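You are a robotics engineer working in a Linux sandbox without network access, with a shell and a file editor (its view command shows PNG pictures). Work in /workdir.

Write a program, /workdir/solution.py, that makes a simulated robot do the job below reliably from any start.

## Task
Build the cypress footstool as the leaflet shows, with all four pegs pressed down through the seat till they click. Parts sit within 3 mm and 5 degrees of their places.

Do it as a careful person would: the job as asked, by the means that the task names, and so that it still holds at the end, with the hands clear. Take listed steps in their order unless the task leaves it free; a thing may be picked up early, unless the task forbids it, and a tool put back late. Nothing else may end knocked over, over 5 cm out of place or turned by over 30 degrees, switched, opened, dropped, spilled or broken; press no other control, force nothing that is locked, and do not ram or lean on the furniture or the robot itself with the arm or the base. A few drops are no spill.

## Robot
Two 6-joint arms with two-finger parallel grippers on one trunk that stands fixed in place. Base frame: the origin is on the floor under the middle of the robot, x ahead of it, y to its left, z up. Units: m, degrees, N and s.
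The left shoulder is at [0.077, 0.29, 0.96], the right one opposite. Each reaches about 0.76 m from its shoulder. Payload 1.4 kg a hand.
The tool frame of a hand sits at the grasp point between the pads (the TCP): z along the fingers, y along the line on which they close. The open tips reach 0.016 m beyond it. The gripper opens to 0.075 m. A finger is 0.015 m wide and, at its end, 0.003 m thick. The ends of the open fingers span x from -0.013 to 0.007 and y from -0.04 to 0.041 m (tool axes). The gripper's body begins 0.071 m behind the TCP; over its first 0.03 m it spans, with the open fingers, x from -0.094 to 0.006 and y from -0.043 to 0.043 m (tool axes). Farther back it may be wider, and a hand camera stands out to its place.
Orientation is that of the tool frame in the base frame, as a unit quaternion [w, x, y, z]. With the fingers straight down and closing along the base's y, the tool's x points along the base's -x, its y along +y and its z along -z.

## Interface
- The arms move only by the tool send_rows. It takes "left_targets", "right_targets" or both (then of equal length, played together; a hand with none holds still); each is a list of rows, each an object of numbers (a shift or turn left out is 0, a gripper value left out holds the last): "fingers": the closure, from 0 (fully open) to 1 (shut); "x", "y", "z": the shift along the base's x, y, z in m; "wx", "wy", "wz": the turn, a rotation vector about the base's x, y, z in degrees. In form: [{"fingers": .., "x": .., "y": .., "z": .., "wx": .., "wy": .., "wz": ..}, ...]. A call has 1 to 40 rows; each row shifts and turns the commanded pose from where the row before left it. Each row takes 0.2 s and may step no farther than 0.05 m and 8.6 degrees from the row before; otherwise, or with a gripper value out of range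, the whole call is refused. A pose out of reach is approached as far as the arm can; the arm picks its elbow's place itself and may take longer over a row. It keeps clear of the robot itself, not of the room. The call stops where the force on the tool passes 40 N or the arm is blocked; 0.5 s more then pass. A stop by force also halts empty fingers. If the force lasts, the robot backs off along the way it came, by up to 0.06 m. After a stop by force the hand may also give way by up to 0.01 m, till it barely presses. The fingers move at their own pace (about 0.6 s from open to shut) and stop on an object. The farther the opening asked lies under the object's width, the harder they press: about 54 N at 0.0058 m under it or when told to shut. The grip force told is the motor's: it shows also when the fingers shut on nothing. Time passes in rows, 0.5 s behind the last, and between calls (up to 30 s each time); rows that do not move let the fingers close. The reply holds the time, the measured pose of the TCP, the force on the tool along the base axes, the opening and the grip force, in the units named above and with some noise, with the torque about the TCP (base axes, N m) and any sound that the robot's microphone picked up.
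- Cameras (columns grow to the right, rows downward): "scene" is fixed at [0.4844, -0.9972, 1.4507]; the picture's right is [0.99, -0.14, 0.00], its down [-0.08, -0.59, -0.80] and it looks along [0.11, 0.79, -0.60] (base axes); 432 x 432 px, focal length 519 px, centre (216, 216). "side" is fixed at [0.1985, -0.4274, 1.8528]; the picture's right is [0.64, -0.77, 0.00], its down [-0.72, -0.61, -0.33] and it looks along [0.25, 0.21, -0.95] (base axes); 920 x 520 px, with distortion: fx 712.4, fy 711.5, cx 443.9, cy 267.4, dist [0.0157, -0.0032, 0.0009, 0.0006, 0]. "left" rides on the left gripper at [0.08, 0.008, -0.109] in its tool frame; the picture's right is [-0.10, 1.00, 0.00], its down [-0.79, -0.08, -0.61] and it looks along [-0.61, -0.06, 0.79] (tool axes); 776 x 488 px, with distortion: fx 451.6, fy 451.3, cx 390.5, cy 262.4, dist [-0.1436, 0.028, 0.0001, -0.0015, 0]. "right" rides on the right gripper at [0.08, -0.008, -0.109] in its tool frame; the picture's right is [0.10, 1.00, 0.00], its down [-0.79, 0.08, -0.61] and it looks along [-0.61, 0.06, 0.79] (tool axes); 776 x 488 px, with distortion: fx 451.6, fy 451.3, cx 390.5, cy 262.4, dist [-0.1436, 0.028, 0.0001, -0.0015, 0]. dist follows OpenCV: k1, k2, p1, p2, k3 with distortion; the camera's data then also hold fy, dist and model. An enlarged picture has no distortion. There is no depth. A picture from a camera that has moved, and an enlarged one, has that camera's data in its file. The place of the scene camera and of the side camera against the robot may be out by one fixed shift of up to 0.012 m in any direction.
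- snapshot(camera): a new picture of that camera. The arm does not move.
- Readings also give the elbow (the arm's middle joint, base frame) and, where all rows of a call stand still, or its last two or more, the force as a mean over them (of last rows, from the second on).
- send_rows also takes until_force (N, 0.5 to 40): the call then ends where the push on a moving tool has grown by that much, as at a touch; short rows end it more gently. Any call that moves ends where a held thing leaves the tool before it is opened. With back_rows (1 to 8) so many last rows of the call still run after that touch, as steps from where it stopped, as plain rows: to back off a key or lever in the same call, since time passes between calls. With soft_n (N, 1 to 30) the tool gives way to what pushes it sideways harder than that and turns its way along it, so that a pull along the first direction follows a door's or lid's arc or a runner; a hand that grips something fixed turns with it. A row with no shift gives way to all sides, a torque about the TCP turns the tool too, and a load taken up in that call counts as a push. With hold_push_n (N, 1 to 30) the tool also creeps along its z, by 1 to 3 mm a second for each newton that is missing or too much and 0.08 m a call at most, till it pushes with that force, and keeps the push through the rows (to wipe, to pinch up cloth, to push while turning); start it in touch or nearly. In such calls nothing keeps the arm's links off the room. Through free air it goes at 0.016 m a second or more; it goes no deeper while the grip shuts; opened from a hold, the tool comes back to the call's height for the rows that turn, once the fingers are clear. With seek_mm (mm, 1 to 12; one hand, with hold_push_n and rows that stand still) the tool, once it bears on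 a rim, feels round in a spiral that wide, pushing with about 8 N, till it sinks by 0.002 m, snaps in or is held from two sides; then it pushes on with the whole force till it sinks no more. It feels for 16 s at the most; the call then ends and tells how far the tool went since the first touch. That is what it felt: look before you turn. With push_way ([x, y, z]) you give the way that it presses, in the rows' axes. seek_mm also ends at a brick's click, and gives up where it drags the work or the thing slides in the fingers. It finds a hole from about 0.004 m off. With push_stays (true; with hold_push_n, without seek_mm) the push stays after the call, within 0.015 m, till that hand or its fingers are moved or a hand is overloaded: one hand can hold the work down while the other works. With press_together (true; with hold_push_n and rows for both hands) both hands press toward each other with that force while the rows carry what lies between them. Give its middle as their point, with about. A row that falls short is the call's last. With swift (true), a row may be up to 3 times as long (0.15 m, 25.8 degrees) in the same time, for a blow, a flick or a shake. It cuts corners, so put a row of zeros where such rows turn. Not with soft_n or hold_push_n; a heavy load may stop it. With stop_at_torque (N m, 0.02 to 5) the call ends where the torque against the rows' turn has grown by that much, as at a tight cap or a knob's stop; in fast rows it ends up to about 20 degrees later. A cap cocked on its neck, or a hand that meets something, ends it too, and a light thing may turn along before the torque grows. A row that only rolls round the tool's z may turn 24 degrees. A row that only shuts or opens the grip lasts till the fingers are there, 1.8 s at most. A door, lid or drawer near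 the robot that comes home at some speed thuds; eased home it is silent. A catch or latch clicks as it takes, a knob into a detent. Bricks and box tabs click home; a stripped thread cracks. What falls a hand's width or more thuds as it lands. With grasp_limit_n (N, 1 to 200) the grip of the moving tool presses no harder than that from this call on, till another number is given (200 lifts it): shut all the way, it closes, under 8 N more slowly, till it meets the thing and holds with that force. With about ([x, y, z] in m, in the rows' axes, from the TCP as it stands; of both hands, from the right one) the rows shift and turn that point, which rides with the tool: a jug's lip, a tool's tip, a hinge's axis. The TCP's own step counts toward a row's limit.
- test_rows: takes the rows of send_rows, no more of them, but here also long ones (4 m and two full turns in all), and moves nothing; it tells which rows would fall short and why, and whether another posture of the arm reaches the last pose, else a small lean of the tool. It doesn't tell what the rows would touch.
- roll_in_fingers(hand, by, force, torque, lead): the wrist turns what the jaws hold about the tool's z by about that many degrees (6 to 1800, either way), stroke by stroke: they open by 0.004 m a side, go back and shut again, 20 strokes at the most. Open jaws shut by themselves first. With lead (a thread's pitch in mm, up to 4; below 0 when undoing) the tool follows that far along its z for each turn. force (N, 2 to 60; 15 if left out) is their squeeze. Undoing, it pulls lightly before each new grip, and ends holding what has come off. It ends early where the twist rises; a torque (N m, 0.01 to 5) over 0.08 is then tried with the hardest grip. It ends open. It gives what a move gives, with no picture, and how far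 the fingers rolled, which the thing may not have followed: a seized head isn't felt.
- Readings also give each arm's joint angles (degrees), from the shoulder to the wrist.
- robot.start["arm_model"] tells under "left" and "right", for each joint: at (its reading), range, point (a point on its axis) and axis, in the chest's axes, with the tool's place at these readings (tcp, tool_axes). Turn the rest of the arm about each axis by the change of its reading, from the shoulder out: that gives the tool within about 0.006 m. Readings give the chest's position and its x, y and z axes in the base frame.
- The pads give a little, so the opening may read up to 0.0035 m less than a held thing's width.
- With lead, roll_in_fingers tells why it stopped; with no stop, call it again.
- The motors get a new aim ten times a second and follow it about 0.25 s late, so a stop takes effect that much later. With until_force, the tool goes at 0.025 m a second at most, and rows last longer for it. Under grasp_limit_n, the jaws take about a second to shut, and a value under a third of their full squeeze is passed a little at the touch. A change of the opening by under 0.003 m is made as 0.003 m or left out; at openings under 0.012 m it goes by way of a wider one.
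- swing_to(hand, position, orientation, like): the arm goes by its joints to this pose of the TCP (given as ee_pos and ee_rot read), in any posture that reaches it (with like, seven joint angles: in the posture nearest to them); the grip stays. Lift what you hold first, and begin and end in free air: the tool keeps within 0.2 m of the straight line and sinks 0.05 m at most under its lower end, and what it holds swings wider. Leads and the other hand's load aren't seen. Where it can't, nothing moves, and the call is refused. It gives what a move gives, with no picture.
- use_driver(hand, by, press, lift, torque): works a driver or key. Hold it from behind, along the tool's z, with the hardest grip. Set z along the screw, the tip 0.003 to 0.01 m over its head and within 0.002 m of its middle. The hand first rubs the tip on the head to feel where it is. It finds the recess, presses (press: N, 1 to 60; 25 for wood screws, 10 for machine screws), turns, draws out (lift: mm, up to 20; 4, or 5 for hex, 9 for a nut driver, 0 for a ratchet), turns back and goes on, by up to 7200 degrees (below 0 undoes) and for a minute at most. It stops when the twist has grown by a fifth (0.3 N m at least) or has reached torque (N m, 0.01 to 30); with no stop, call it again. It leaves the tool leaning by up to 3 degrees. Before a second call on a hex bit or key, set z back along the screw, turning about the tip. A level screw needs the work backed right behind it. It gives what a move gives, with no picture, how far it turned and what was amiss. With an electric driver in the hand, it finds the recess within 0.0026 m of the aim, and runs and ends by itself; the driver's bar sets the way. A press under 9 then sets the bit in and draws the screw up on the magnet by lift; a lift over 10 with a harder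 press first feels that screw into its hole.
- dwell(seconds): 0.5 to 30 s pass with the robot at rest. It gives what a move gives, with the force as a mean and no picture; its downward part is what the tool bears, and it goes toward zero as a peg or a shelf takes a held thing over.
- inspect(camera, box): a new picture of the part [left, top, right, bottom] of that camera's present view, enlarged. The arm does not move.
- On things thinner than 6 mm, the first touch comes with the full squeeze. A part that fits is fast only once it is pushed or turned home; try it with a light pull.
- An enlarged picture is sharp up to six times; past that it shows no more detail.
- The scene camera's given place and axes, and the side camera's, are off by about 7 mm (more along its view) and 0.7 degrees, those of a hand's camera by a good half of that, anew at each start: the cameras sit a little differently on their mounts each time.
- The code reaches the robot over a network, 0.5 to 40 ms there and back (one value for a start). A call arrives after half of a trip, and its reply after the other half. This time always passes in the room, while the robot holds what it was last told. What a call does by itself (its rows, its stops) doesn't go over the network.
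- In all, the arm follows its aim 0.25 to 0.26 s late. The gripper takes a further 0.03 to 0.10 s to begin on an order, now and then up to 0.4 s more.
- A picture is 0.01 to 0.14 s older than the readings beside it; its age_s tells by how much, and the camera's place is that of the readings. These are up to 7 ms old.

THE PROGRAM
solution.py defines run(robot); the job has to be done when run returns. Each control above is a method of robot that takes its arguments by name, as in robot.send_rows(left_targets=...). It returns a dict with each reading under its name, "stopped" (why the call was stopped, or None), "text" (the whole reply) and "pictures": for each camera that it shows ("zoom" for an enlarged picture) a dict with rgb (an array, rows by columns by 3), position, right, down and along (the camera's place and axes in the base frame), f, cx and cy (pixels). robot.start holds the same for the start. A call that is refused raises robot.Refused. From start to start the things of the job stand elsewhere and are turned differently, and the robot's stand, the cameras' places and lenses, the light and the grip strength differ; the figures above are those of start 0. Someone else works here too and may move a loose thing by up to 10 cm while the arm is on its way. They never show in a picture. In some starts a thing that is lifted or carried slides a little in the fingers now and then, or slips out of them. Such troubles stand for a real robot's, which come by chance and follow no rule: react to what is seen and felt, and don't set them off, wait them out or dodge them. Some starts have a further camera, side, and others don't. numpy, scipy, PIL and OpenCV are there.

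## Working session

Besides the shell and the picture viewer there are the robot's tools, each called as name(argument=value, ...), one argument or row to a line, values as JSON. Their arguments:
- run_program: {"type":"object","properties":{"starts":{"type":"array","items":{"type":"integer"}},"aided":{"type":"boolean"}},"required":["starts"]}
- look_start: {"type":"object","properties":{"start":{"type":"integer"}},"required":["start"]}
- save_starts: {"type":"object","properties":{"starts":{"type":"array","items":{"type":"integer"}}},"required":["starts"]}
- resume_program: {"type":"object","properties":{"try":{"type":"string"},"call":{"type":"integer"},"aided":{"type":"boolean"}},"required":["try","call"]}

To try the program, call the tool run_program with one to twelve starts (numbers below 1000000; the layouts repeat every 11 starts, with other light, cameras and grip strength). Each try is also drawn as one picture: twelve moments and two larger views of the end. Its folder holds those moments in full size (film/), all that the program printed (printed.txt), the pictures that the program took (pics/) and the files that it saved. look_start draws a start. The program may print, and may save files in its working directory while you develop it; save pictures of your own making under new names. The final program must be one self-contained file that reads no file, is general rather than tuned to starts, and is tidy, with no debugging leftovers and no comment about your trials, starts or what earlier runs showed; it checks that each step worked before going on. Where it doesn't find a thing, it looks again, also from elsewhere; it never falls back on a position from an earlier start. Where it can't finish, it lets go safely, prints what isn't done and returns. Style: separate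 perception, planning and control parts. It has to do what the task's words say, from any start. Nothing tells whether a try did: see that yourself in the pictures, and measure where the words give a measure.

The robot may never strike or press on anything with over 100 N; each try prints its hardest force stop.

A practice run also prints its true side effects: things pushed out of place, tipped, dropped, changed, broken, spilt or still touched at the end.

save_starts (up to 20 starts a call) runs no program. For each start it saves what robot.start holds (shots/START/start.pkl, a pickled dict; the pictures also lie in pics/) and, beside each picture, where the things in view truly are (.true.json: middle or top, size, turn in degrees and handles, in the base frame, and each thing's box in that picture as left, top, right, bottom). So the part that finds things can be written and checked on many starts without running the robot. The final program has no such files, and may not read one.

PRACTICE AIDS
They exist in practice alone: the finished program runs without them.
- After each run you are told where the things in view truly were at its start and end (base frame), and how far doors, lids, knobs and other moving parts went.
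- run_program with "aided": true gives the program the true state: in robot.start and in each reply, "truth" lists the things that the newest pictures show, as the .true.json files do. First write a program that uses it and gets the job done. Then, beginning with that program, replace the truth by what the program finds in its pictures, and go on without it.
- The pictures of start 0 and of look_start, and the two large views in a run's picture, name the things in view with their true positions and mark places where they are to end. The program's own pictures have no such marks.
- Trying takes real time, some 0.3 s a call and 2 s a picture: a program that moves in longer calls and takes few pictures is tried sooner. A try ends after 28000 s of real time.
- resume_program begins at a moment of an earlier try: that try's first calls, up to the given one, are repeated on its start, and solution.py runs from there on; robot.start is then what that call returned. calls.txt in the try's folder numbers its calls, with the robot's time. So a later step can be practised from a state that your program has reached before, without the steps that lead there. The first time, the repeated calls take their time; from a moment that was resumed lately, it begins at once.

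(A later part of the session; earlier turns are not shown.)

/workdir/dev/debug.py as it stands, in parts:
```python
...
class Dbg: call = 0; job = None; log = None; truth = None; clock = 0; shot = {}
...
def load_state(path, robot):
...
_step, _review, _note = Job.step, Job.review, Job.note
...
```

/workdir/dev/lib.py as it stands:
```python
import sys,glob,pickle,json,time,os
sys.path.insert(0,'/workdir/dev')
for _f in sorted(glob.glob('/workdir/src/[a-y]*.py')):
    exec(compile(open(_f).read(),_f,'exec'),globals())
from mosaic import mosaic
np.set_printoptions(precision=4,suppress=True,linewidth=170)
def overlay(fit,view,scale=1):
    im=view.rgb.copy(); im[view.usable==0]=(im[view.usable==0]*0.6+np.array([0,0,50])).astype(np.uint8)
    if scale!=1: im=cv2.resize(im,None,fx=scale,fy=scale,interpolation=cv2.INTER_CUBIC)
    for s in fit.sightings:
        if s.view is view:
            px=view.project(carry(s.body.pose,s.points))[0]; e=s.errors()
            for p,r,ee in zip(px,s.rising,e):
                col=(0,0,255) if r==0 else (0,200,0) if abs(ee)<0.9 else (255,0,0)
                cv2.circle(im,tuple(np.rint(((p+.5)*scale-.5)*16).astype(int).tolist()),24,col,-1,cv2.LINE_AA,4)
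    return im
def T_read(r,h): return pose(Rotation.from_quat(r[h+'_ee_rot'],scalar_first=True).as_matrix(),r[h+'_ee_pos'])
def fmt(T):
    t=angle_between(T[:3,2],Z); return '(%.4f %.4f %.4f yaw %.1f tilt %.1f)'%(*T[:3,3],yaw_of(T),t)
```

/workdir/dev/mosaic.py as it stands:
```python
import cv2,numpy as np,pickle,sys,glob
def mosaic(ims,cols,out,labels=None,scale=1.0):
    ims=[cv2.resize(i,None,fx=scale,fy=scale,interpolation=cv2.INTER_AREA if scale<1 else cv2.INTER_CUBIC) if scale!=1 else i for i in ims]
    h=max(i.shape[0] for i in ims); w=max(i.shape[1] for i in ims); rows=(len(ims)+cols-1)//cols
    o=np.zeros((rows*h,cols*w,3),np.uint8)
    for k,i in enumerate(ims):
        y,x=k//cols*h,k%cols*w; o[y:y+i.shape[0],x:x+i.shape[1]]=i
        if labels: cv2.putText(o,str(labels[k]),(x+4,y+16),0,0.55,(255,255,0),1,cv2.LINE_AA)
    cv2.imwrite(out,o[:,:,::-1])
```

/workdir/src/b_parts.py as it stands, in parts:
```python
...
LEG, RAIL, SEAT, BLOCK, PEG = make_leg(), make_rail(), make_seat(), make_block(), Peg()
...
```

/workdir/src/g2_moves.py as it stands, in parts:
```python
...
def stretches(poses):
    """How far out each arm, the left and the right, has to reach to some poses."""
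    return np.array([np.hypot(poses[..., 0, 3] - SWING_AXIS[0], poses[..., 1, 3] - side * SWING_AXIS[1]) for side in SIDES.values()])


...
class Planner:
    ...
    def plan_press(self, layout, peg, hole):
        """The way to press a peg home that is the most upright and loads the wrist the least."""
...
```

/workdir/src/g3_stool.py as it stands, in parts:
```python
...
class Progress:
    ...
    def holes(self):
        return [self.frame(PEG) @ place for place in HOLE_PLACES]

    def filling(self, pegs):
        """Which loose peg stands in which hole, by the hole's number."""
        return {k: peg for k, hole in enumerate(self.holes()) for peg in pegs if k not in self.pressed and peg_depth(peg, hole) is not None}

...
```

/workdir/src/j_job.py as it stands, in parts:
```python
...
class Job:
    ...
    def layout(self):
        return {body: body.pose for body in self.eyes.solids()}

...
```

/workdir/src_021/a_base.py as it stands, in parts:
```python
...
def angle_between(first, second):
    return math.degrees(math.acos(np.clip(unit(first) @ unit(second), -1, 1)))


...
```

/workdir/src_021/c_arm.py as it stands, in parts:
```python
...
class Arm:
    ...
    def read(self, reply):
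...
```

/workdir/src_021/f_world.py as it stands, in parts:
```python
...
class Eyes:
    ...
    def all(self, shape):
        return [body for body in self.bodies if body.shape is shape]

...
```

```bash
cd /workdir && cat src/c_arm.py && cat dev/plan1.py && cat dev/t3.py
```

```text
# ======================================================================================
# The robot. Joint angles: swing, shoulder, elbow, wrist pitch, wrist yaw, roll; all zero
# with the upper arm upright and forearm and tool pointing ahead.
# ======================================================================================

SIDES = {"left": 1, "right": -1}
SWING_AXIS, SHOULDER_OUT, SHOULDER_HIGH = (0.06, 0.3), 0.02, 0.96
UPPER_ARM, FOREARM, WRIST = 0.264, (0.245, 0.06), 0.074
FLANGE = pose(turn(Y, 90), (0.1663, 0, -0.044))
JOINT_LOW = np.array([-130, -80, -60, -88, -88, -118])
JOINT_HIGH = np.array([130, 110, 85, 88, 88, 118])
JOINT_AXES = (2, 1, 1, 1, 2, 0)
JOINT_STIFFNESS = np.array([400, 360, 400, 23, 25, 38])  # N m per radian
FULL_OPENING, FINGER_REACH = 0.075, 0.016
HAND_CAMERA, CAMERA_LEAN = (0.08, 0, -0.109), 37.6
HAND_BALLS = np.array([(0.09, 0, -0.111, 0.026), (-0.04, 0, -0.061, 0.08), (-0.019, 0, -0.016, 0.058), (-0.044, 0, -0.166, 0.05)])


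def turns(axis, radians):
    """Poses that turn about x, y or z (0, 1, 2), for an array of angles."""
    result = np.zeros(np.shape(radians) + (4, 4))
    a, b = (axis + 1) % 3, (axis + 2) % 3
    result[..., axis, axis] = result[..., 3, 3] = 1
    result[..., a, a] = result[..., b, b] = np.cos(radians)
    result[..., b, a] = np.sin(radians)
    result[..., a, b] = -np.sin(radians)
    return result


def link_poses(hand, joints):
    """The poses of the six links and of the tool."""
    offsets = [(SWING_AXIS[0], SIDES[hand] * SWING_AXIS[1], SHOULDER_HIGH), (SHOULDER_OUT, 0, 0), (0, 0, UPPER_ARM),
               (FOREARM[0], 0, FOREARM[1]), (WRIST, 0, 0), (0, 0, 0)]
    links = [np.eye(4)]
    for k, offset in enumerate(offsets):
        links.append(links[-1] @ shift(*offset) @ turns(JOINT_AXES[k], np.radians(joints[..., k])))
    return links[1:] + [links[-1] @ FLANGE]


def tool_pose(hand, joints):
    return link_poses(hand, joints)[-1]


def solve_joints(hand, tools):
    """The joint angles for tool poses; NaN where they are too far off."""
    wrist = tools[..., :3, :] @ inverse(FLANGE)[:, 3]
    x, y, z = np.moveaxis(wrist - [SWING_AXIS[0], SIDES[hand] * SWING_AXIS[1], SHOULDER_HIGH], -1, 0)
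    swing = np.arctan2(y, x)
    cosine, sine = np.cos(swing)[..., None], np.sin(swing)[..., None]
    outward = cosine * tools[..., 0, :3] + sine * tools[..., 1, :3]
    sideways = cosine * tools[..., 1, :3] - sine * tools[..., 0, :3]
    yaw, pitch = np.arcsin(sideways[..., 2].clip(-1, 1)), np.arctan2(-tools[..., 2, 2], outward[..., 2])
    over = np.sin(pitch)[..., None] * outward + np.cos(pitch)[..., None] * tools[..., 2, :3]
    roll = np.arctan2(over[..., 1], -over[..., 0])
    out, up = np.hypot(x, y) - SHOULDER_OUT - WRIST * np.cos(pitch), z + WRIST * np.sin(pitch)
    forearm = math.hypot(*FOREARM)
    stretch = (out ** 2 + up ** 2 - UPPER_ARM ** 2 - forearm ** 2) / (2 * UPPER_ARM * forearm)
    bend = np.arccos(np.where(np.abs(stretch) <= 1, stretch, np.nan))
    shoulder = np.arctan2(out, up) - np.arctan2(forearm * np.sin(bend), UPPER_ARM + forearm * np.cos(bend))
    elbow = bend - math.atan2(*FOREARM)
    return np.degrees(np.stack([swing, shoulder, elbow, pitch - shoulder - elbow, yaw, roll], -1))


def joint_room(joints):
    """Degrees left to the nearest end of a joint's range."""
    return np.nan_to_num(np.minimum(joints - JOINT_LOW, JOINT_HIGH - joints).min(-1), nan=-90)


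def body_gap(hand, tools):
    """How far hands are from the bar under the shoulders, the arms' feet and the other upper arm, which the robot keeps them off."""
    x, y, z = np.moveaxis(spread_over(tools, HAND_BALLS[:, :3]), -1, 0)
    bar = np.hypot(np.maximum(x - 0.16, 0), np.maximum(z - 0.842, 0))
    foot = np.hypot(np.maximum(np.hypot(x - 0.05, np.abs(y) - SWING_AXIS[1]) - 0.065, 0), np.maximum(z - 0.995, 0))
    other_arm = np.hypot(x - SWING_AXIS[0], y + SIDES[hand] * SWING_AXIS[1]) - 0.12
    return (np.min([bar, foot, other_arm], 0) - HAND_BALLS[:, 3]).min(-1)


def joint_slopes(hand, joints):
    """How the tool shifts and turns per radian of each joint."""
    *links, tool = link_poses(hand, joints)
    axes = np.array([link[:3, k] for link, k in zip(links, JOINT_AXES)])
    return np.hstack([np.cross(axes, [tool[:3, 3] - link[:3, 3] for link in links]), axes]).T


def joint_give(hand, joints, point, force):
    """The degrees by which the joints must be sent further for a point of the tool to push with a force."""
    lever_arm = tool_pose(hand, joints)[:3, :3] @ point
    return np.degrees(joint_slopes(hand, joints).T @ np.r_[force, np.cross(lever_arm, force)] / JOINT_STIFFNESS)


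def pointing(facing, lean=0.0, roll=0.0):
    """A tool rotation: fingers down, camera looking along the heading, fingers leaning that way and to its left."""
    return turn(Z, facing) @ turn(X, roll) @ turn(Y, -lean) @ np.diag([-1.0, 1, -1])


def lump(low_end, high_end):
    """Eight corners from two rectangles (x from, x to, y from, y to, z)."""
    return np.array([[[(end[i], end[j], end[4]) for j in (2, 3)] for i in (0, 1)] for end in (low_end, high_end)], float)


def box_lump(low, high):
    return lump(*[(low[0], high[0], low[1], high[1], z) for z in (low[2], high[2])])


def lump_points(lumps, spacing):
    """Points spread over the skin of some lumps."""
    points = []
    for corners in lumps:
        shares = [np.linspace(0, 1, int(np.linalg.norm(np.diff(corners, axis=k), axis=-1).max() / spacing) + 2) for k in range(3)]
        a, b, c = (grid.ravel() for grid in np.meshgrid(*shares))
        skin = (a % 1 == 0) | (b % 1 == 0) | (c % 1 == 0)
        points.append(np.einsum("in,jn,kn,ijkd->nd", [1 - a, a], [1 - b, b], [1 - c, c], corners)[skin])
    points = np.vstack(points)
    _, kept = np.unique(np.rint(points / spacing), axis=0, return_index=True)
    return np.vstack([points[kept], np.reshape(lumps, (-1, 3))])


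def finger_lumps(opening):
    cuts = [(-0.008, 0.007, 0.003, FINGER_REACH), (-0.029, 0.008, 0.0065, -0.012), (-0.058, 0.008, 0.02, -0.045)]
    ends = [(back, front, opening / 2 - 0.0005, opening / 2 + thick, z) for back, front, thick, z in cuts]
    return [lump(a, b) * [1, side, 1] for a, b in zip(ends, ends[1:]) for side in (-1, 1)]


def palm_lumps(opening):
    """The fingers' roots and slides, and the gripper's body."""
    inner, outer = opening / 2, opening / 2 + 0.023
    root = lump((-0.058, 0.008, inner, outer, -0.045), (-0.096, 0.008, inner, outer, -0.055))
    wide = max(outer, 0.043)
    return [root, root * [1, -1, 1], box_lump((-0.096, -wide, -0.09), (0.008, wide, -0.062))]


MOTOR_LUMPS = [box_lump((-0.074, -0.03, -0.2), (-0.014, 0.03, -0.09))]
CAMERA_LUMPS = [box_lump((-0.014, -0.012, -0.13), (0.08, 0.012, -0.118)), box_lump((0.078, -0.02, -0.14), (0.108, 0.02, -0.107))]
ARM_LUMPS = {1: box_lump((-0.04, -0.05, 0), (0.04, 0.05, 0.3)), 2: box_lump((-0.03, -0.04, 0.01), (0.28, 0.04, 0.1)),
             3: box_lump((-0.03, -0.04, -0.035), (0.105, 0.04, 0.095))}


class Fingers(Shape):
    """The dark outline that a hand's camera sees of its own open fingers."""

    # Each edge: start, end (y counted from the finger's inner face), samples, and the way out of the finger.
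    EDGES = [((8.1, 22.0, -51.3), (7.5, 6.4, -12.3), 12, (0, 10, 0)), ((7.5, 6.4, -12.3), (7.1, 2.1, 13.9), 9, (0, 10, 0)),
             ((4.1, -0.7, 15.3), (-6.9, -0.6, 14.7), 5, (0, 0, 10)), ((-6.8, -1.2, 12.1), (-38.9, 0.6, -24.9), 14, (-10, 0, 8))]

    def __init__(self, opening):
        super().__init__(np.zeros((1, 2, 3)))
        rows = []
        for start, end, count, out in self.EDGES:
            way = np.subtract(end, start)
            rows += [np.array([start + share * way + Y * opening * 500, way, out]) / 1000 * [1, side, 1]
                     for share in np.linspace(0.1, 0.9, count) for side in (-1, 1)]
        self.rows = np.array(rows)

    def outline(self, eye):
        return self.rows[:, 0], unit(self.rows[:, 1]), self.rows[:, 2]


class Arm:
    """One arm's readings, with a running estimate (a Kalman filter) of how far they lie from the truth.

    The errors are a lasting and a passing offset of each joint, in radians, and a shift of the whole arm.
    """

    SPREADS = np.r_[np.radians([2.5] * 6 + [0.5] * 6), 0.008, 0.008, 0.003]
    PASSING = slice(6, 12)
    MEMORY = 80.0  # degrees of joint travel over which the passing offsets are renewed

    def __init__(self, hand, reply):
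        self.hand = hand
        self.errors, self.covariance = np.zeros(15), np.diag(self.SPREADS ** 2)
        self.tool = Frame(np.eye(4))
        self.joints = None
        self.load = self.in_hand = self.grip = self.origin = None  # what it holds, how, and where that was taken from
        self.failures = []  # joint readings at which a move has failed
        self.read(reply)

    def read(self, reply):
        rotation = Rotation.from_quat(np.roll(reply[self.hand + "_ee_rot"], -1)).as_matrix()
        self.reading = pose(rotation, reply[self.hand + "_ee_pos"])
        self.opening, self.force = reply[self.hand + "_width"], np.array(reply[self.hand + "_contact_force"])
        joints = solve_joints(self.hand, self.reading)
        if np.isnan(joints).any():
            angles, side = np.delete(reply[self.hand + "_joint angles"], 2), SIDES[self.hand]
            joints = (angles - [0, 0, 90, 0, 90, 0]) * [-side, 1, 1, 1, side, -side]
        if self.joints is not None:
            self.forget(np.abs(joints - self.joints).sum())
        self.joints = joints
        self._place()

    def forget(self, travel):
        kept = np.ones(15)
        kept[self.PASSING] = math.exp(-travel / self.MEMORY)
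        self.errors = self.errors * kept
        self.covariance = self.covariance * np.outer(kept, kept) + np.diag(self.SPREADS ** 2 * (1 - kept ** 2))

    @property
    def offsets(self):
        return np.degrees(self.errors[:6] + self.errors[self.PASSING])

    def links(self, joints=None):
        """The true poses of the links and the tool at these joint readings."""
        joints = self.joints if joints is None else joints
        return [shift(*self.errors[12:]) @ link for link in link_poses(self.hand, joints + self.offsets)]

    def solve(self, tools):
        """The joint readings at which the tool truly has these poses."""
        moved = np.array(tools)
        moved[..., :3, 3] -= self.errors[12:]
        return solve_joints(self.hand, moved) - self.offsets

    def room(self, joints):
        """Degrees left to the end of a joint's range, or millimetres to the robot's body if these are fewer."""
        rows = np.reshape(joints, (-1, 6))
        room = joint_room(rows)
        near = room > -10
        room[near] = np.minimum(room[near], 1000 * body_gap(self.hand, tool_pose(self.hand, rows[near])))
        return room.reshape(np.shape(joints)[:-1])

    def failures_near(self, joints):
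        return sum((np.abs(joints - failure).max(-1) < 6 for failure in self.failures), np.zeros(np.shape(joints)[:-1]))

    def _slopes(self, joints=None):
        slopes = joint_slopes(self.hand, (self.joints if joints is None else joints) + self.offsets)
        return np.hstack([slopes, slopes, np.eye(6)[:, :3]])

    def tool_doubt(self):
        """The covariance of the tool's shift and turn along the base axes."""
        slopes = self._slopes()
        return slopes @ self.covariance @ slopes.T + np.diag([2e-4] * 3 + [1e-3] * 3) ** 2

    def height_doubt(self, joints):
        """The spread of the tool's true height at other joint readings."""
        slopes = self._slopes(joints)[2]
        return math.sqrt(slopes[:6] @ self.covariance[:6, :6] @ slopes[:6] + (slopes ** 2 * self.SPREADS ** 2)[self.PASSING].sum())

    def learn(self, seen, doubt):
        """Takes in a pose of the tool, with its covariance, that a fit found from this estimate."""
        before = self.tool_doubt()
        gain = self.covariance @ self._slopes().T @ np.linalg.inv(before)
        for _ in range(3):
            step, spin = difference(self.links()[-1], seen)
            self.errors = self.errors + gain @ np.r_[step, np.radians(spin)]
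        self.covariance = self.covariance - gain @ (before - doubt) @ gain.T
        self._place()

    def _place(self):
        self.tool.pose = self.links()[-1]
        if self.load is not None:
            self.load.pose = self.tool.pose @ self.in_hand


from off import *
SH={v:k for k,v in NAMES.items()}
def world_of(i):
    W=pickle.load(open(f'/workdir/dev/world{i}.pkl','rb')); lay={}
    for n,T in W['bodies']: lay[Body(SH[n],T)]=T
    if W['leaflet']: lay[Body(Shape(W['leaflet'][0]),W['leaflet'][1])]=W['leaflet'][1]
    S=pickle.load(open(f'/workdir/shots/{i}/start.pkl','rb')); arms=[Arm(h,S) for h in SIDES]
    for a,e in zip(arms,W['errors']): a.errors=e
    return lay,arms,Table(*W['table'])
def draw(lay,moves,site):
    im=np.full((300,560,3),255,np.uint8)
    def px(p): return (int((0.7-p[1])/0.0025),int((0.9-p[0])/0.0025))
    def poly(sh,T,c): cv2.polylines(im,[np.array([px(q) for q in footprints(sh,[T])[0]])],True,c,1)
    for b,T in lay.items(): poly(b.shape,T,(0,0,0))
    poly(STOOL,site,(0,160,0))
    cur=dict(lay)
    for m in moves:
        c=(255,0,0) if m.arm.hand=='left' else (0,0,255)
        poly(m.body.shape,m.goal,c); cv2.arrowedLine(im,px(cur[m.body][:3,3]),px(m.goal[:3,3]),c,1,tipLength=0.05); cur[m.body]=m.goal
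    return im
def describe(m):
    if isinstance(m,Drag): return '%s drag %.1f'%(m.arm.hand[0],m.cost)
    lean=math.degrees(math.asin(-(m.goal@m.grip.tool)[2,0]))
    return '%s %s%s(%d,%.1f)'%(m.arm.hand[0],NAMES[m.body.shape],'' if m.place is not None else '*' if m.goal[2,2]>0.9 or m.body.shape is PEG else '**',round(lean),m.cost)
if __name__=='__main__':
  ims=[]
  for i in (map(int,sys.argv[1:]) if len(sys.argv)>1 else range(11)):
    lay,arms,table=world_of(i); P=Planner(arms,table)
    of=lambda sh:[b for b in lay if b.shape is sh]
    parts=(of(LEG),of(RAIL)[0],of(SEAT)[0],of(PEG)); t0=time.time()
    try: site,order=P.choose_site(lay,parts)
    except NoPlan as e: print(i,e,time.time()-t0); continue
    t1=time.time()
    steps=[Step(l,[p]) for l,p in order if not is_at(lay[l],site@p,*LEG_FIT)]+[Step(parts[1],[RAIL_PLACE]),Step(parts[2],[SEAT_PLACE])]+[Step(p,HOLE_PLACES) for p in parts[3]]
    moves=list(P.plan(lay,site,steps))
    print(i,fmt(site)[:-10],'%.1f+%.1fs'%(t1-t0,time.time()-t1),len(moves),'%.1f'%sum(m.cost for m in moves),' '.join(map(describe,moves)))
    ims.append(draw(lay,moves,site))
  mosaic(ims,3,'view/m%s.png'%os.environ.get('M','1'),range(len(ims)),1.0)
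from off import *
from plan1 import describe
for a in sys.argv[1:]:
    r,s,c=a.split(':'); d=rundir(r+':'+s)
    job,_=load_state(f'{d}/ck/move{c}.pkl',None); Dbg.job=job; job.review(); pr=job.progress; t=time.time()
    print(a,fmt(pr.site),pr.pressed,[ (NAMES.get(b.shape),fmt(b.pose)) for b in job.layout() if b.shape is PEG])
    try: m=job.next_move(); print('  ',describe(m),fmt(m.goal))
    except NoPlan as e: print('  ',e)
    print('  %.1fs'%(time.time()-t))
```

```bash
cd /workdir/dev && cat > t4.py <<'E'
from off import *
import glob, re
rows=[]
for d in sorted(glob.glob('/workdir/runs/02[17]_start*')+glob.glob('/workdir/runs/019_start*')):
    txt=open(d+'/log.txt').read().split('== step at call ')[1:]
    for blk in txt:
        c=int(blk.split()[0])
        if '\npress' not in blk: continue
        job,_=load_state(f'{d}/ck/move{c}.pkl',None); Dbg.job=job
        try:
            _review(job); pr=job.progress
            n,peg=next(iter(pr.filling(job.eyes.all(PEG)).items()))
            h=pr.holes()[n]; m=job.planner.plan_press(job.layout(),peg,h)
        except Exception as e:
            continue
        lean=angle_between(m.rotation[:,2],-Z)
        st=stretches(h)[0 if m.arm.hand=='left' else 1]
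        rows.append((round(st,3),round(lean),d.split('/')[-1],c,'TROUBLE' in blk))
rows.sort()
import collections
C=collections.Counter((r[1],r[4]) for r in rows); print(sorted(C.items()))
for r in rows:
    if r[4] or r[0]>0.535: print(r)
E
sed -n 1,40p off.py; python t4.py
```

```text
"""Offline access to a run's checkpoints and pictures."""
from lib import *
def run(robot): pass
exec(compile(open('/workdir/dev/debug.py').read(),'debug.py','exec'),globals())
if not os.environ.get("SAY"): say=lambda *a: None
def pic(d,call):
    files=sorted((f for f in glob.glob(f'{d}/pics/*.json') if 'true' not in f and not f.split('/')[-1].startswith('000')),key=lambda f:int(f.split('/')[-1].split('_')[0]))
    calls=[int(l.split()[0]) for l in open(d+'/calls.txt') if l.split()[-1] in('snapshot','inspect')]
    f=files[calls.index(call)-len(calls)]; p=json.load(open(f)); p['rgb']=cv2.imread(f[:-5]+'.png')[:,:,::-1].copy(); p['call']=call; return p
def rundir(s): 
    a,b=s.split(':'); return '/workdir/runs/%03d_start%s'%(int(a),b)
def looks(d): return sorted(int(f.split('look')[-1][:-4]) for f in glob.glob(d+'/ck/look*.pkl'))
def load_look(d,call):
    job,(vs,focus,more,kw)=load_state(f'{d}/ck/look{call}.pkl',None); Dbg.job=job; Dbg.call=call
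    return job,[job.eyes.view(c,pic(d,k)) for c,k in vs],focus,more,kw
def drawn(view,bodies,width=None):
    im=view.rgb.copy(); im[view.usable==0]=(im[view.usable==0]*0.6+np.array([0,0,50])).astype(np.uint8)
    for b in bodies:
        s=sight(view,b,bodies)
        if s is None: continue
        find_edges(s,3*max(1,s.coarseness/1.2)); e=s.errors()
        for p,r,ee in zip(s.pixels,s.rising,e):
            col=(0,0,255) if r==0 else (0,220,0) if abs(ee)<s.coarseness else (255,0,0)
            cv2.circle(im,tuple(np.rint(p*16).astype(int).tolist()),30,col,-1,cv2.LINE_AA,4)
    return im if width is None else cv2.resize(im,None,fx=width/im.shape[1],fy=width/im.shape[1],interpolation=cv2.INTER_AREA)
if __name__=='__main__':
    d=rundir(sys.argv[1]); ims=[]; labels=[]
    for c in sys.argv[2:]:
        job,views,focus,more,kw=load_look(d,int(c)); job.eyes.track(views,focus,*more,**kw)
        for v in views:
            im=drawn(v,job.eyes.bodies); k=min(int(os.environ.get('W',640))/im.shape[1],int(os.environ.get('W',640))*0.63/im.shape[0])
            ims.append(cv2.resize(im,None,fx=k,fy=k,interpolation=cv2.INTER_AREA)); labels.append('%s %s'%(v.call,v.camera.name))
    mosaic(ims,int(os.environ.get('C',2)),'/workdir/view/m1.png',labels)
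[]
```

```bash
cd /workdir/dev && sed -i 's/        except Exception as e:/        except NoPlan as e:/' t4.py && python t4.py 2>&1 | tail -40; cat lib.py | head -20
```

```text
Traceback (most recent call last):
  File "/workdir/dev/t4.py", line 11, in <module>
    _review(job); pr=job.progress
    ^^^^^^^
NameError: name '_review' is not defined
import sys,glob,pickle,json,time,os
sys.path.insert(0,'/workdir/dev')
for _f in sorted(glob.glob('/workdir/src/[a-y]*.py')):
    exec(compile(open(_f).read(),_f,'exec'),globals())
from mosaic import mosaic
np.set_printoptions(precision=4,suppress=True,linewidth=170)
def overlay(fit,view,scale=1):
    im=view.rgb.copy(); im[view.usable==0]=(im[view.usable==0]*0.6+np.array([0,0,50])).astype(np.uint8)
    if scale!=1: im=cv2.resize(im,None,fx=scale,fy=scale,interpolation=cv2.INTER_CUBIC)
    for s in fit.sightings:
        if s.view is view:
            px=view.project(carry(s.body.pose,s.points))[0]; e=s.errors()
            for p,r,ee in zip(px,s.rising,e):
                col=(0,0,255) if r==0 else (0,200,0) if abs(ee)<0.9 else (255,0,0)
                cv2.circle(im,tuple(np.rint(((p+.5)*scale-.5)*16).astype(int).tolist()),24,col,-1,cv2.LINE_AA,4)
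    return im
def T_read(r,h): return pose(Rotation.from_quat(r[h+'_ee_rot'],scalar_first=True).as_matrix(),r[h+'_ee_pos'])
def fmt(T):
    t=angle_between(T[:3,2],Z); return '(%.4f %.4f %.4f yaw %.1f tilt %.1f)'%(*T[:3,3],yaw_of(T),t)
```

```bash
cd /workdir/dev && sed -i 's/_review(job)/job.review()/; s/except NoPlan as e/except (NoPlan,StopIteration) as e/' t4.py && python t4.py 2>&1 | tail -60
```

```text
[((0, False), 5), ((6, False), 44), ((12, False), 50), ((12, True), 5), ((18, False), 15), ((18, True), 6), ((24, False), 15), ((24, True), 7), ((30, False), 3), ((30, True), 1)]
(np.float64(0.419), 12, '021_start61', 360, True)
(np.float64(0.42), 12, '021_start61', 342, True)
(np.float64(0.42), 12, '021_start61', 387, True)
(np.float64(0.42), 12, '021_start61', 415, True)
(np.float64(0.42), 12, '021_start61', 441, True)
(np.float64(0.489), 18, '019_start46', 254, True)
(np.float64(0.507), 18, '021_start66', 373, True)
(np.float64(0.508), 18, '021_start66', 394, True)
(np.float64(0.509), 18, '021_start66', 423, True)
(np.float64(0.509), 18, '021_start66', 456, True)
(np.float64(0.51), 24, '021_start66', 489, True)
(np.float64(0.511), 24, '021_start66', 519, True)
(np.float64(0.512), 24, '021_start66', 549, True)
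(np.float64(0.513), 18, '021_start66', 595, True)
(np.float64(0.516), 24, '021_start66', 638, True)
(np.float64(0.517), 24, '021_start66', 666, True)
(np.float64(0.519), 24, '021_start66', 697, True)
(np.float64(0.519), 30, '021_start66', 743, True)
(np.float64(0.539), 24, '019_start46', 394, False)
(np.float64(0.54), 24, '021_start63', 242, False)
(np.float64(0.545), 24, '027_start81', 615, True)
(np.float64(0.546), 24, '027_start81', 632, False)
(np.float64(0.552), 30, '021_start57', 242, False)
(np.float64(0.559), 30, '021_start63', 313, False)
```

```bash
cd /workdir && sed -i "s/print(i,fmt(site)\[:-10\],/print(i,fmt(site)[:-10],'st%.3f'%stretches(site@np.array(HOLE_PLACES)).min(0).max(),/" dev/plan1.py && time python dev/plan1.py
```

```text
0 (0.5200 -0.3750 0.7400 yaw 90.0 st0.531 19.6+1.8s 10 14.5 r rail*(0,1.2) r leg(12,1.0) r leg(12,1.0) r rail(0,1.2) r seat(32,1.6) r peg(-41,1.8) r peg(-41,2.2) r peg(-41,2.0) l peg*(0,1.2) r peg(-45,1.4)
1 (0.4800 -0.1250 0.7400 yaw 105.0 st0.518 26.0+2.2s 10 14.2 l peg*(15,1.2) l peg*(0,1.2) r leg(32,1.2) r leg(12,1.0) l rail(40,1.9) l seat(40,1.4) r peg(-45,1.4) r peg(-45,1.4) l peg(-45,1.5) r peg(-45,1.9)
2 (0.4800 0.0000 0.7400 yaw 75.0 st0.538 16.0+1.7s 10 13.2 r peg*(15,1.2) l peg*(15,1.2) r leg(12,1.0) l leg(32,1.2) r rail(22,1.2) l seat(40,1.4) r peg(-45,1.4) r peg(-45,1.4) l peg(-45,1.4) l peg(-41,1.9)
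3 (0.4200 -0.2000 0.7400 yaw 105.0 st0.429 21.4+1.6s 11 14.8 r rail*(22,1.4) l peg*(28,1.3) r leg(0,1.0) r leg(32,1.2) r rail(0,1.1) l seat(40,1.5) r peg(-45,1.3) r peg(-45,1.4) l peg(-41,2.1) l peg*(15,1.2) r peg(-45,1.4)
4 (0.4400 -0.0750 0.7400 yaw 90.0 st0.515 79.8+3.1s 16 20.9 r rail*(22,1.2) r peg*(45,1.4) l peg*(28,1.5) r leg(40,1.4) r leg(12,1.0) r rail(12,1.0) l peg*(0,1.3) l peg*(45,1.4) l peg*(15,1.3) l drag 1.1 l seat(32,1.2) r peg(-45,1.4) l peg(-45,1.5) l peg(-45,1.5) l peg*(15,1.4) r peg(-45,1.4)
5 (0.4000 -0.1250 0.7400 yaw 90.0 st0.465 18.1+1.8s 10 14.9 r rail*(32,1.5) l peg*(15,1.2) r leg(0,1.0) l leg(32,1.2) r rail(22,1.1) l seat(32,1.3) r peg(-45,1.7) r peg(-41,1.9) l peg(-41,1.9) l peg(-41,2.2)
6 (0.4600 0.0000 0.7400 yaw 90.0 st0.495 11.9+1.3s 10 13.7 l peg*(0,1.2) r leg(32,1.2) l leg(22,1.1) r rail(22,1.1) l seat(32,1.2) l peg(-45,1.4) l peg(-45,1.6) l peg(-41,2.2) l peg*(0,1.3) r peg(-45,1.4)
7 (0.4600 -0.1750 0.7400 yaw 105.0 st0.476 19.8+1.7s 10 13.7 r peg*(15,1.2) r leg(12,1.0) l leg(40,1.4) r rail(12,1.0) l seat(40,1.8) r peg(-45,1.3) r peg(-45,1.4) l peg(-41,2.0) l peg*(0,1.2) r peg(-45,1.4)
8 (0.4600 0.0000 0.7400 yaw 90.0 st0.495 10.8+1.4s 9 11.6 l peg*(0,1.2) l leg(12,1.0) r leg(12,1.0) r rail(32,1.5) l seat(32,1.3) r peg(-45,1.4) l peg(-45,1.4) l peg(-45,1.4) l peg(-45,1.4)
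9 (0.5000 0.0000 0.7400 yaw 90.0 st0.531 19.5+1.3s 9 12.4 l leg(22,1.1) r leg(12,1.0) r rail*(0,1.2) r rail(40,1.4) l seat(40,1.4) l peg(-45,1.3) r peg(-45,1.4) r peg(-45,1.4) l peg(-41,2.3)
10 (0.4200 -0.2000 0.7400 yaw 105.0 st0.429 19.5+1.1s 9 12.1 r leg(0,1.0) r leg(40,1.4) r rail(22,1.1) l seat(40,1.5) r peg(-45,1.3) l peg(-45,1.6) r peg(-45,1.6) l peg*(0,1.2) r peg(-45,1.4)
real	4m42.720s
user	4m43.935s
sys	0m3.789s
```

```bash
cd /workdir && cat src/g1_space.py
```

```text
# ======================================================================================
# Planning, first part: room to move, ways through it, and grips.
# ======================================================================================

AMPLE = 0.03  # clearances are not told apart beyond this
RIGHTING = 4.0  # the cost of the grips that serve to stand a fallen board up
LEAST_ROOM, EASY_ROOM = 4.0, 16.0  # degrees to the end of a joint's range


def clearances(points, obstacles):
    """How far each point is from the nearest of some (shape, pose) pairs, up to twice what is ample."""
    columns = np.ascontiguousarray(points.reshape(-1, 3).T)
    squares = np.full(columns.shape[1], (2 * AMPLE) ** 2)
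    if len(obstacles) and len(squares):
        corners = spread_over(np.array([where for _, where in obstacles]), np.array([shape.corners for shape, _ in obstacles]))
        lows, highs = corners.min(1) - 2 * AMPLE, corners.max(1) + 2 * AMPLE
        for k in np.flatnonzero(((lows < columns.max(1)) & (highs > columns.min(1))).all(1)):
            shape, where = obstacles[k]
            near = np.flatnonzero(((columns > lows[k, :, None]) & (columns < highs[k, :, None])).all(0))
            local = where[:3, :3].T @ (columns[:, near] - where[:3, 3:])
            outside = np.maximum(np.maximum(shape.boxes[:, 0, :, None] - local, local - shape.boxes[:, 1, :, None]), 0)
            squares[near] = np.minimum(squares[near], (outside ** 2).sum(1).min(0))
    return np.sqrt(squares).reshape(points.shape[:-1])


@cache
def hand_skin(opening):
    """Points on a hand, in the tool frame, and the room that each needs."""
    groups = [(lump_points(finger_lumps(opening), 0.011), 0.003), (lump_points(palm_lumps(opening), 0.02), 0.007),
              (lump_points(CAMERA_LUMPS + MOTOR_LUMPS, 0.026), 0.008)]
    return np.vstack([points for points, _ in groups]), np.concatenate([np.full(len(points), room) for points, room in groups])


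@cache
def outer_skin(shape):
    return lump_points([box_lump(shape.low, shape.high)], 0.014)


HAND_CORNERS = np.array([(x, side * y, z) for x, y, z in ((0.108, 0.02, -0.107), (0.008, 0.04, -0.058), (-0.096, 0.04, -0.058))
                         for side in (-1, 1)])
ARM_SKINS = {link: lump_points([ARM_LUMPS[link]], 0.05) for link in (2, 3)}
HAND_BLOCK = Shape([[(-0.096, -0.06, -0.2), (0.01, 0.06, FINGER_REACH)], [(0.0, -0.02, -0.14), (0.108, 0.02, -0.107)]])
ARM_BLOCKS = {link: Shape([[corners[0, 0, 0], corners[1, 1, 1]]]) for link, corners in ARM_LUMPS.items()}


def arm_obstacles(arm, joints=None):
    links = arm.links(joints)
    return [(HAND_BLOCK, links[-1])] + [(block, links[link]) for link, block in ARM_BLOCKS.items()]


def link_clearances(links, obstacles):
    """The clearance of the forearm and the wrist, for each of some postures."""
    points = np.concatenate([spread_over(links[link], skin) for link, skin in ARM_SKINS.items()], -2)
    return clearances(points, obstacles).min(-1) - 0.01


def arm_clearance(arm, tools, opening, obstacles):
    """The least clearance of an arm with its tool at these poses. The fingers may touch the table."""
    skin, room = hand_skin(opening)
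    points = spread_over(np.asarray(tools), skin)
    above = np.where(room > 0.005, points[..., 2] - TABLE - room, np.where(points[..., 2] < TABLE - 0.001, -1, AMPLE))
    least = min(np.minimum(clearances(points, obstacles) - room, above).min(), AMPLE)
    return least if least < 0 else min(least, link_clearances(arm.links(arm.solve(tools)), obstacles).min())


def reach_costs(arm, tools):
    """Nothing for poses that the arm reaches with ease, infinite for those that it does not reach."""
    joints = arm.solve(tools)
    room = arm.room(joints)
    return np.where(room < LEAST_ROOM, np.inf, 0.5 * np.clip(1 - room / EASY_ROOM, 0, 1) + 0.3 * arm.failures_near(joints) ** 2)


class WayFinder:
    """Finds ways through the joints' space on which an arm keeps clear, and its load stays low over the bare table."""

    def __init__(self, arm, goal, obstacles, table, opening):
        self.arm, self.obstacles, self.table = arm, obstacles, table
        self.skin, self.room = hand_skin(round(opening, 3))
        self.probes = np.vstack([HAND_CORNERS, Z * FINGER_REACH])
        if arm.load is not None:
            load = carry(arm.in_hand, outer_skin(arm.load.shape))
            self.probes = np.vstack([self.probes, load[-8:], load[:-8:len(load) // 10]])
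            self.skin, self.room = np.vstack([self.skin, load]), np.r_[self.room, np.full(len(load), 0.002)]
        self.ends = np.array([arm.joints, goal])
        self.end_tools = arm.links(self.ends)[-1]
        self.end_gaps = self._clearance(self.ends)

    def search(self):
        """The corners of the way, as joint readings; None if there is none."""
        if self.arm.load is None and self._passable(*self.ends, 0.025):
            return self.ends[1:]
        corners = self._corners()
        for wanted, cramped in ((0.025, False), (0.014, False), (0.006, False), (0.006, True)):
            stops = np.vstack([self.ends, corners[self._is_clear(corners, wanted)][:90]])
            if cramped:
                stops = np.vstack([stops[:60], *(self._exits(end, wanted) for end in self.ends)])
            costs, passed = self._costs(stops), set()
            for _ in range(700):
                lengths, before = dijkstra(costs, indices=1, return_predecessors=True)
                if np.isinf(lengths[0]):
                    break
                way = [0]
                while way[-1] != 1:
                    way.append(before[way[-1]])
                for first, second in zip(way, way[1:]):
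                    if (first, second) not in passed and not self._passable(stops[first], stops[second], wanted):
                        costs[first, second] = costs[second, first] = np.inf
                        break
                    passed.add((first, second))
                else:
                    return stops[way[1:]]
        return None

    def _corners(self):
        """Joint readings over both ends, and in pairs, one low and one high, scattered between them."""
        chance, count = np.random.default_rng(len(self.arm.failures)), 200
        over = [raised(tool, height) for height in (0.015, 0.035, 0.07, 0.12, 0.17) for tool in self.end_tools]
        shares = chance.uniform(-0.1, 1.1, (count, 1))
        joints = self.ends[0] + (shares + chance.uniform(-0.3, 0.8, (count, 1))).clip(0, 1) * (self.ends[1] - self.ends[0])
        if self.arm.load is None or self.arm.load.shape is PEG:
            joints[:, 3:] += chance.normal(size=(count, 3)) * [12, 5, 15] * chance.uniform(-1, 1.5, (count, 1)).clip(0)
        tools = np.repeat(self.arm.links(joints)[-1][:, None], 2, 1)
        first, last = self.end_tools[:, :3, 3]
        places = (first + shares * (last - first))[:, :2] + chance.normal(size=(count, 2)) * chance.uniform(0.01, 0.12, (count, 1))
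        low, high = sorted((first[2], last[2]))
        tools[:, :, :2, 3] = places[:, None]
        tools[:, :, 2, 3] = [low, high] + chance.uniform(size=(count, 2)) ** 2 * [0.08, max(0.95 - high, 0) + 0.1]
        if self.arm.load is not None:
            tools = tools[np.argsort(self._harm(tools).sum(1) * chance.uniform(size=count))]
        tools = tools.reshape(-1, 4, 4)
        return self.arm.solve(np.vstack([over, tools[np.abs(tools[:, 1, 3]) < 0.58]]))

    def _exits(self, end, wanted):
        """The freest joint readings that lie a short, clear stretch from one end: for a hand that is under something."""
        joints = end + np.random.default_rng(0).normal(size=(200, 6)) * [6, 8, 10, 10, 10, 12]
        joints = joints[self._is_clear(joints, wanted)]
        exits = (near for near in joints[np.argsort(-self._clearance(joints))] if self._passable(end, near, wanted))
        return np.reshape(list(itertools.islice(exits, 15)), (-1, 6))

    def _costs(self, stops):
        """What each straight stretch costs: its length, weighed by the harm that a slip would do on it and by its risk of being blocked."""
        first, second = np.triu_indices(len(stops), 1)
        shares = np.array([0.1, 0.3, 0.5, 0.7, 0.9])[:, None, None]
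        tools = self.arm.links(stops[first] + shares * (stops[second] - stops[first]))[-1]
        probes = spread_over(tools, self.probes)
        weights = 1 + 30 * (np.minimum(clearances(probes, self.obstacles), probes[..., 2] - TABLE) < 0.012).any((0, 2))
        if self.arm.load is not None:
            weights = weights * self._harm(tools).mean(0)
        costs = np.zeros((len(stops), len(stops)))
        costs[first, second] = weights * np.linalg.norm((stops[first] - stops[second]) * [1, 1, 1, 0.6, 0.6, 0.4], axis=1) + 6
        return costs + costs.T

    def _harm(self, tools):
        """How bad it would be if the load fell from these poses: it scatters with height, and may hit parts or leave the table."""
        shape, poses = self.arm.load.shape, tools @ self.arm.in_hand
        corners = spread_over(poses, shape.corners)
        height = (corners[..., 2].min(-1) - TABLE).clip(0)
        lost = self.table.brink(corners[..., 0].min(-1), height) * (1 - 0.65 * poses[..., 2, 2] ** 8)
        points = np.concatenate([corners[..., ::3, :], corners.mean(-2, keepdims=True)], -2)
        points[..., 2] = TABLE + 0.01
        shadows = [(other, pose(where[:3, :3], (*where[:2, 3], TABLE))) for other, where in self.obstacles
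                   if (other is STOOL if shape is PEG else isinstance(other, Board))]
        over = clearances(points, shadows).min(-1) < 0.005
        harm = 100 * lost * (1 - 0.6 * over) if shape is PEG else 60 * lost + 3 * over
        return harm + (height / 0.05).clip(0.5) + 8 * ~self.table.holds(corners, -0.01)

    def _clearance(self, joints):
        links = self.arm.links(joints)
        points = spread_over(links[-1], self.skin)
        gaps = (np.minimum(clearances(points, self.obstacles), points[..., 2] - TABLE) - self.room).min(-1)
        return np.minimum(gaps, link_clearances(links, self.obstacles))

    def _is_clear(self, joints, wanted):
        """Near the ends, no more clearance is asked for than these have."""
        clear = self.arm.room(joints) >= min(1.0, *self.arm.room(self.ends) - 1)
        if clear.any():
            places = self.arm.links(joints[clear])[-1][:, None, :3, 3]
            allowed = (self.end_gaps - 0.002 + 6 * wanted * np.linalg.norm(places - self.end_tools[:, :3, 3], axis=2)).min(1)
            clear[clear] = self._clearance(joints[clear]) >= np.minimum(allowed, wanted)
        return clear

    def _passable(self, first, second, wanted):
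        joints = np.linspace(first, second, int(np.abs(second - first).max() / 2) + 3)
        return all(self._is_clear(joints[2::5], wanted)) and all(self._is_clear(joints, wanted))


def camera_aimed(place, target, above_axis=8.0):
    """The tool pose at a place from which its camera has a target a little above the picture's middle."""
    facing = heading(np.subtract(target, place))
    tool = pose(pointing(facing), place)
    for _ in range(3):
        tool = pose(pointing(facing, angle_between(target - carry(tool, HAND_CAMERA), -Z) + above_axis - CAMERA_LEAN), place)
    return tool


def arm_points(arm, joints):
    """The middle of the forearm, the wrist and the TCP."""
    links = arm.links(joints)
    return np.stack([links[2] @ shift(0.12), links[3], links[-1]], -3)[..., :3, 3]


def choose_lookout(arm, target, sight_lines, busy=()):
    """Joint readings at which an idle arm looks at a target, and leaves these lines of sight and these places free."""
    side = SIDES[arm.hand]
    places = [(x, side * y, z) for x, y in ((0.23, 0.3), (0.25, 0.38), (0.27, 0.47), (0.21, 0.46), (0.18, 0.51)) for z in (1.0, 1.06, 1.12)]
    aimed = [camera_aimed(place, target) for place in places]
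    tools = aimed + [pose(turn(Z, side * 20) @ tool[:3, :3], tool[:3, 3]) for tool in aimed] + [pose(pointing(0), place) for place in places]
    lines = np.array([np.linspace(*line, 40) for line in sight_lines])
    options = []
    for joints, askance in zip(arm.solve(tools), np.repeat((0.0, 0.1, 0.6), len(places))):
        if arm.room(joints) >= LEAST_ROOM:
            blocked = (clearances(lines, arm_obstacles(arm, joints)).min(1) < 0.015).mean()
            gaps = np.linalg.norm(arm_points(arm, joints)[:, None] - np.reshape(busy, (-1, 3)), axis=2).min(1, initial=1.0)
            options.append((blocked + 6 * (0.3 - gaps).clip(0).sum() + askance + np.abs(joints - arm.joints).sum() / 1500, joints))
    return min(options, key=lambda option: option[0])[1]


def choose_viewpoint(arm, target, obstacles, low=False):
    """Joint readings at which a hand's camera looks closely at a spot on the table; None if there are none."""
    outward = heading(target - [SWING_AXIS[0], SIDES[arm.hand] * SWING_AXIS[1], 0])
    stands = itertools.product((0.06, 0.09), (0.14, 0.18)) if low else itertools.product((0.2, 0.24, 0.16), (0.06, 0.12, 0.18))
    for (height, away), aside in itertools.product(stands, (0, 25, -25, 50, -50, 75, -75)):
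        tool = camera_aimed(target + Z * height - away * turn(Z, outward + aside)[:, 0], target)
        if arm.room(arm.solve(tool)) >= LEAST_ROOM and arm_clearance(arm, [tool], FULL_OPENING, obstacles) > 0.02:
            return arm.solve(tool)
    return None


def choose_retreat(arm, obstacles):
    """The pose to which a hand can go straight that leaves the table the farthest below it."""
    tool, options = arm.tool.pose, []
    inward = unit(np.array([SWING_AXIS[0], SIDES[arm.hand] * SWING_AXIS[1], tool[2, 3]]) - tool[:3, 3])
    least = min(arm_clearance(arm, [tool], round(arm.opening, 3), obstacles), 0.008) - 0.002
    least_room = np.clip(arm.room(arm.joints) - 1, 0, LEAST_ROOM)
    for way, length in itertools.product((Z, Z + 0.5 * inward, Z - tool[:3, 2], Z - 0.5 * inward), (0.16, 0.12, 0.08, 0.04)):
        tools = np.array([shift(*way / way[2] * length * share) @ tool for share in np.linspace(0.1, 1, 10)])
        if tools[-1, 2, 3] < 1.0 and arm.room(arm.solve(tools)).min() > least_room:
            if arm_clearance(arm, tools, round(arm.opening, 3), obstacles) >= least:
                options.append((length - 0.01 * norm(way[:2]), tools[-1]))
    return max(options, key=lambda option: option[0], default=(0, tool))[1]


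def choose_vantage(arm, body, grip, obstacles):
    """A pose from which to see a peg from above before taking it at a slant; None if the grip needs none or has none."""
    hover = grip.hover(body.pose)
    if body.shape is PEG and hover[2, 0] < -0.4:
        for degrees, height in itertools.product((30, 20, 10), (0.03, 0.015, 0.05)):
            tool = shift(*body.middle + Z * height) @ pose(turn(hover[:3, 1], degrees)) @ shift(*-body.middle) @ hover
            if arm.room(arm.solve(tool)) >= LEAST_ROOM and arm_clearance(arm, [tool], grip.opening, obstacles) > 0.012:
                return tool
    return None


@dataclass
class Grip:
    tool: np.ndarray  # in the part's frame
    width: float
    opening: float
    back_off: float  # along the fingers, till they are well clear of the part
    cost: float

    def hover(self, where):
        return where @ self.tool @ shift(z=-self.back_off)


def pinches(shape, tip, up, closing, width, opening, depth, leans, cost=0.0):
    """Grips from above with the fingers' lowest corner at tip, this deep under the part's top, camera on either side."""
    grips = []
    for side, lean in itertools.product((1, -1), leans):
        rotation = np.c_[np.cross(side * closing, -up), side * closing, -up] @ turn(Y, -lean)
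        place = tip + up * 0.007 * abs(math.sin(math.radians(lean))) - rotation[:, 2] * FINGER_REACH
        awkward = max(lean - 15, -lean, 0) / 70
        grip = Grip(pose(rotation, place), width, opening, (depth + 0.022) / math.cos(math.radians(lean)), cost + awkward)
        skin, room = hand_skin(opening)
        if (clearances(carry(grip.tool, skin), [(shape, np.eye(4))]) >= room).all():
            grips.append(grip)
    return grips


def make_grips():
    leans = (-12, 0, 12, 22, 32, 40)
    leg = pinches(LEG, Z * (LEG_HIGH - 0.046), Z, X, LEG_THICK, 0.055, 0.046, leans)
    for y in (-0.04, 0.04):
        leg += pinches(LEG, Y * y + Z * (LEG_HIGH - 0.034), Z, X, LEG_THICK, 0.055, 0.034, leans, 0.35)
    for side in (-1, 1):
        horn, width = Y * side * (LEG_WIDE + LEG_NOTCH) / 4 + Z * LEG_HIGH, (LEG_WIDE - LEG_NOTCH) / 2
        for up in (X, -X):
            leg += pinches(LEG, horn - Z * 0.012 - up * 0.008, up, Y, width, 0.07, 0.019, (0, 15, 28), RIGHTING)
            slanted = pinches(LEG, horn - Z * 0.02 - up * 0.008, up, Y, width, 0.07, 0.019, (45,), RIGHTING)
            leg += [grip for grip in slanted if grip.tool[2, 2] < 0]
    leg += [grip for up in (Y, -Y) for grip in pinches(LEG, up * 0.02 + Z * 0.08, up, X, LEG_THICK, 0.055, 0.05, (0, 45), RIGHTING)]
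    rail = [grip for up in (Y, -Y) for grip in pinches(RAIL, Z * RAIL_HIGH / 2 - up * 0.007, up, Z, RAIL_HIGH, 0.062, 0.016,
                                                       (0, 15, 28, 45), RIGHTING)]
    for x in (0, -0.025, 0.025, -0.05, 0.05):
        rail += pinches(RAIL, X * x + Z * (RAIL_HIGH - 0.026), Z, Y, RAIL_THICK, 0.05, 0.026, leans, 6 * abs(x))
    seat = []
    for x in (0, -0.012, 0.012, -0.024, 0.024):
        seat += pinches(SEAT, X * x + Z * 0.004, Z, Y, 2 * SLOT_INNER, 0.055, 0.018, leans, 10 * abs(x))
    bottom = X * (PEG_THICK / 2 - 0.0003)
    peg = []
    for opening, cost in ((0.032, 0.0), (0.022, 0.2)):
        peg += pinches(PEG, bottom, -X, Y, PEG_THICK, opening, PEG_THICK, (0, 15, 28), cost)
        for end in (-1, 1):
            slanted = pinches(PEG, bottom + Z * end * 0.008, -X, Y, PEG_THICK, opening, PEG_THICK, (45,), cost - 0.4)
            peg += [grip for grip in slanted if grip.tool[2, 2] * end < 0]
    peg += pinches(PEG, bottom, -X, Z, PEG_LONG, 0.058, PEG_THICK, (0, 15, 28, 38), 0.4)
    stool = [replace(grip, tool=SEAT_PLACE @ grip.tool) for grip in seat[:len(seat) // 5]]
    return {LEG: leg, RAIL: rail, SEAT: seat, PEG: peg, STOOL: stool}


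GRIPS = make_grips()
```

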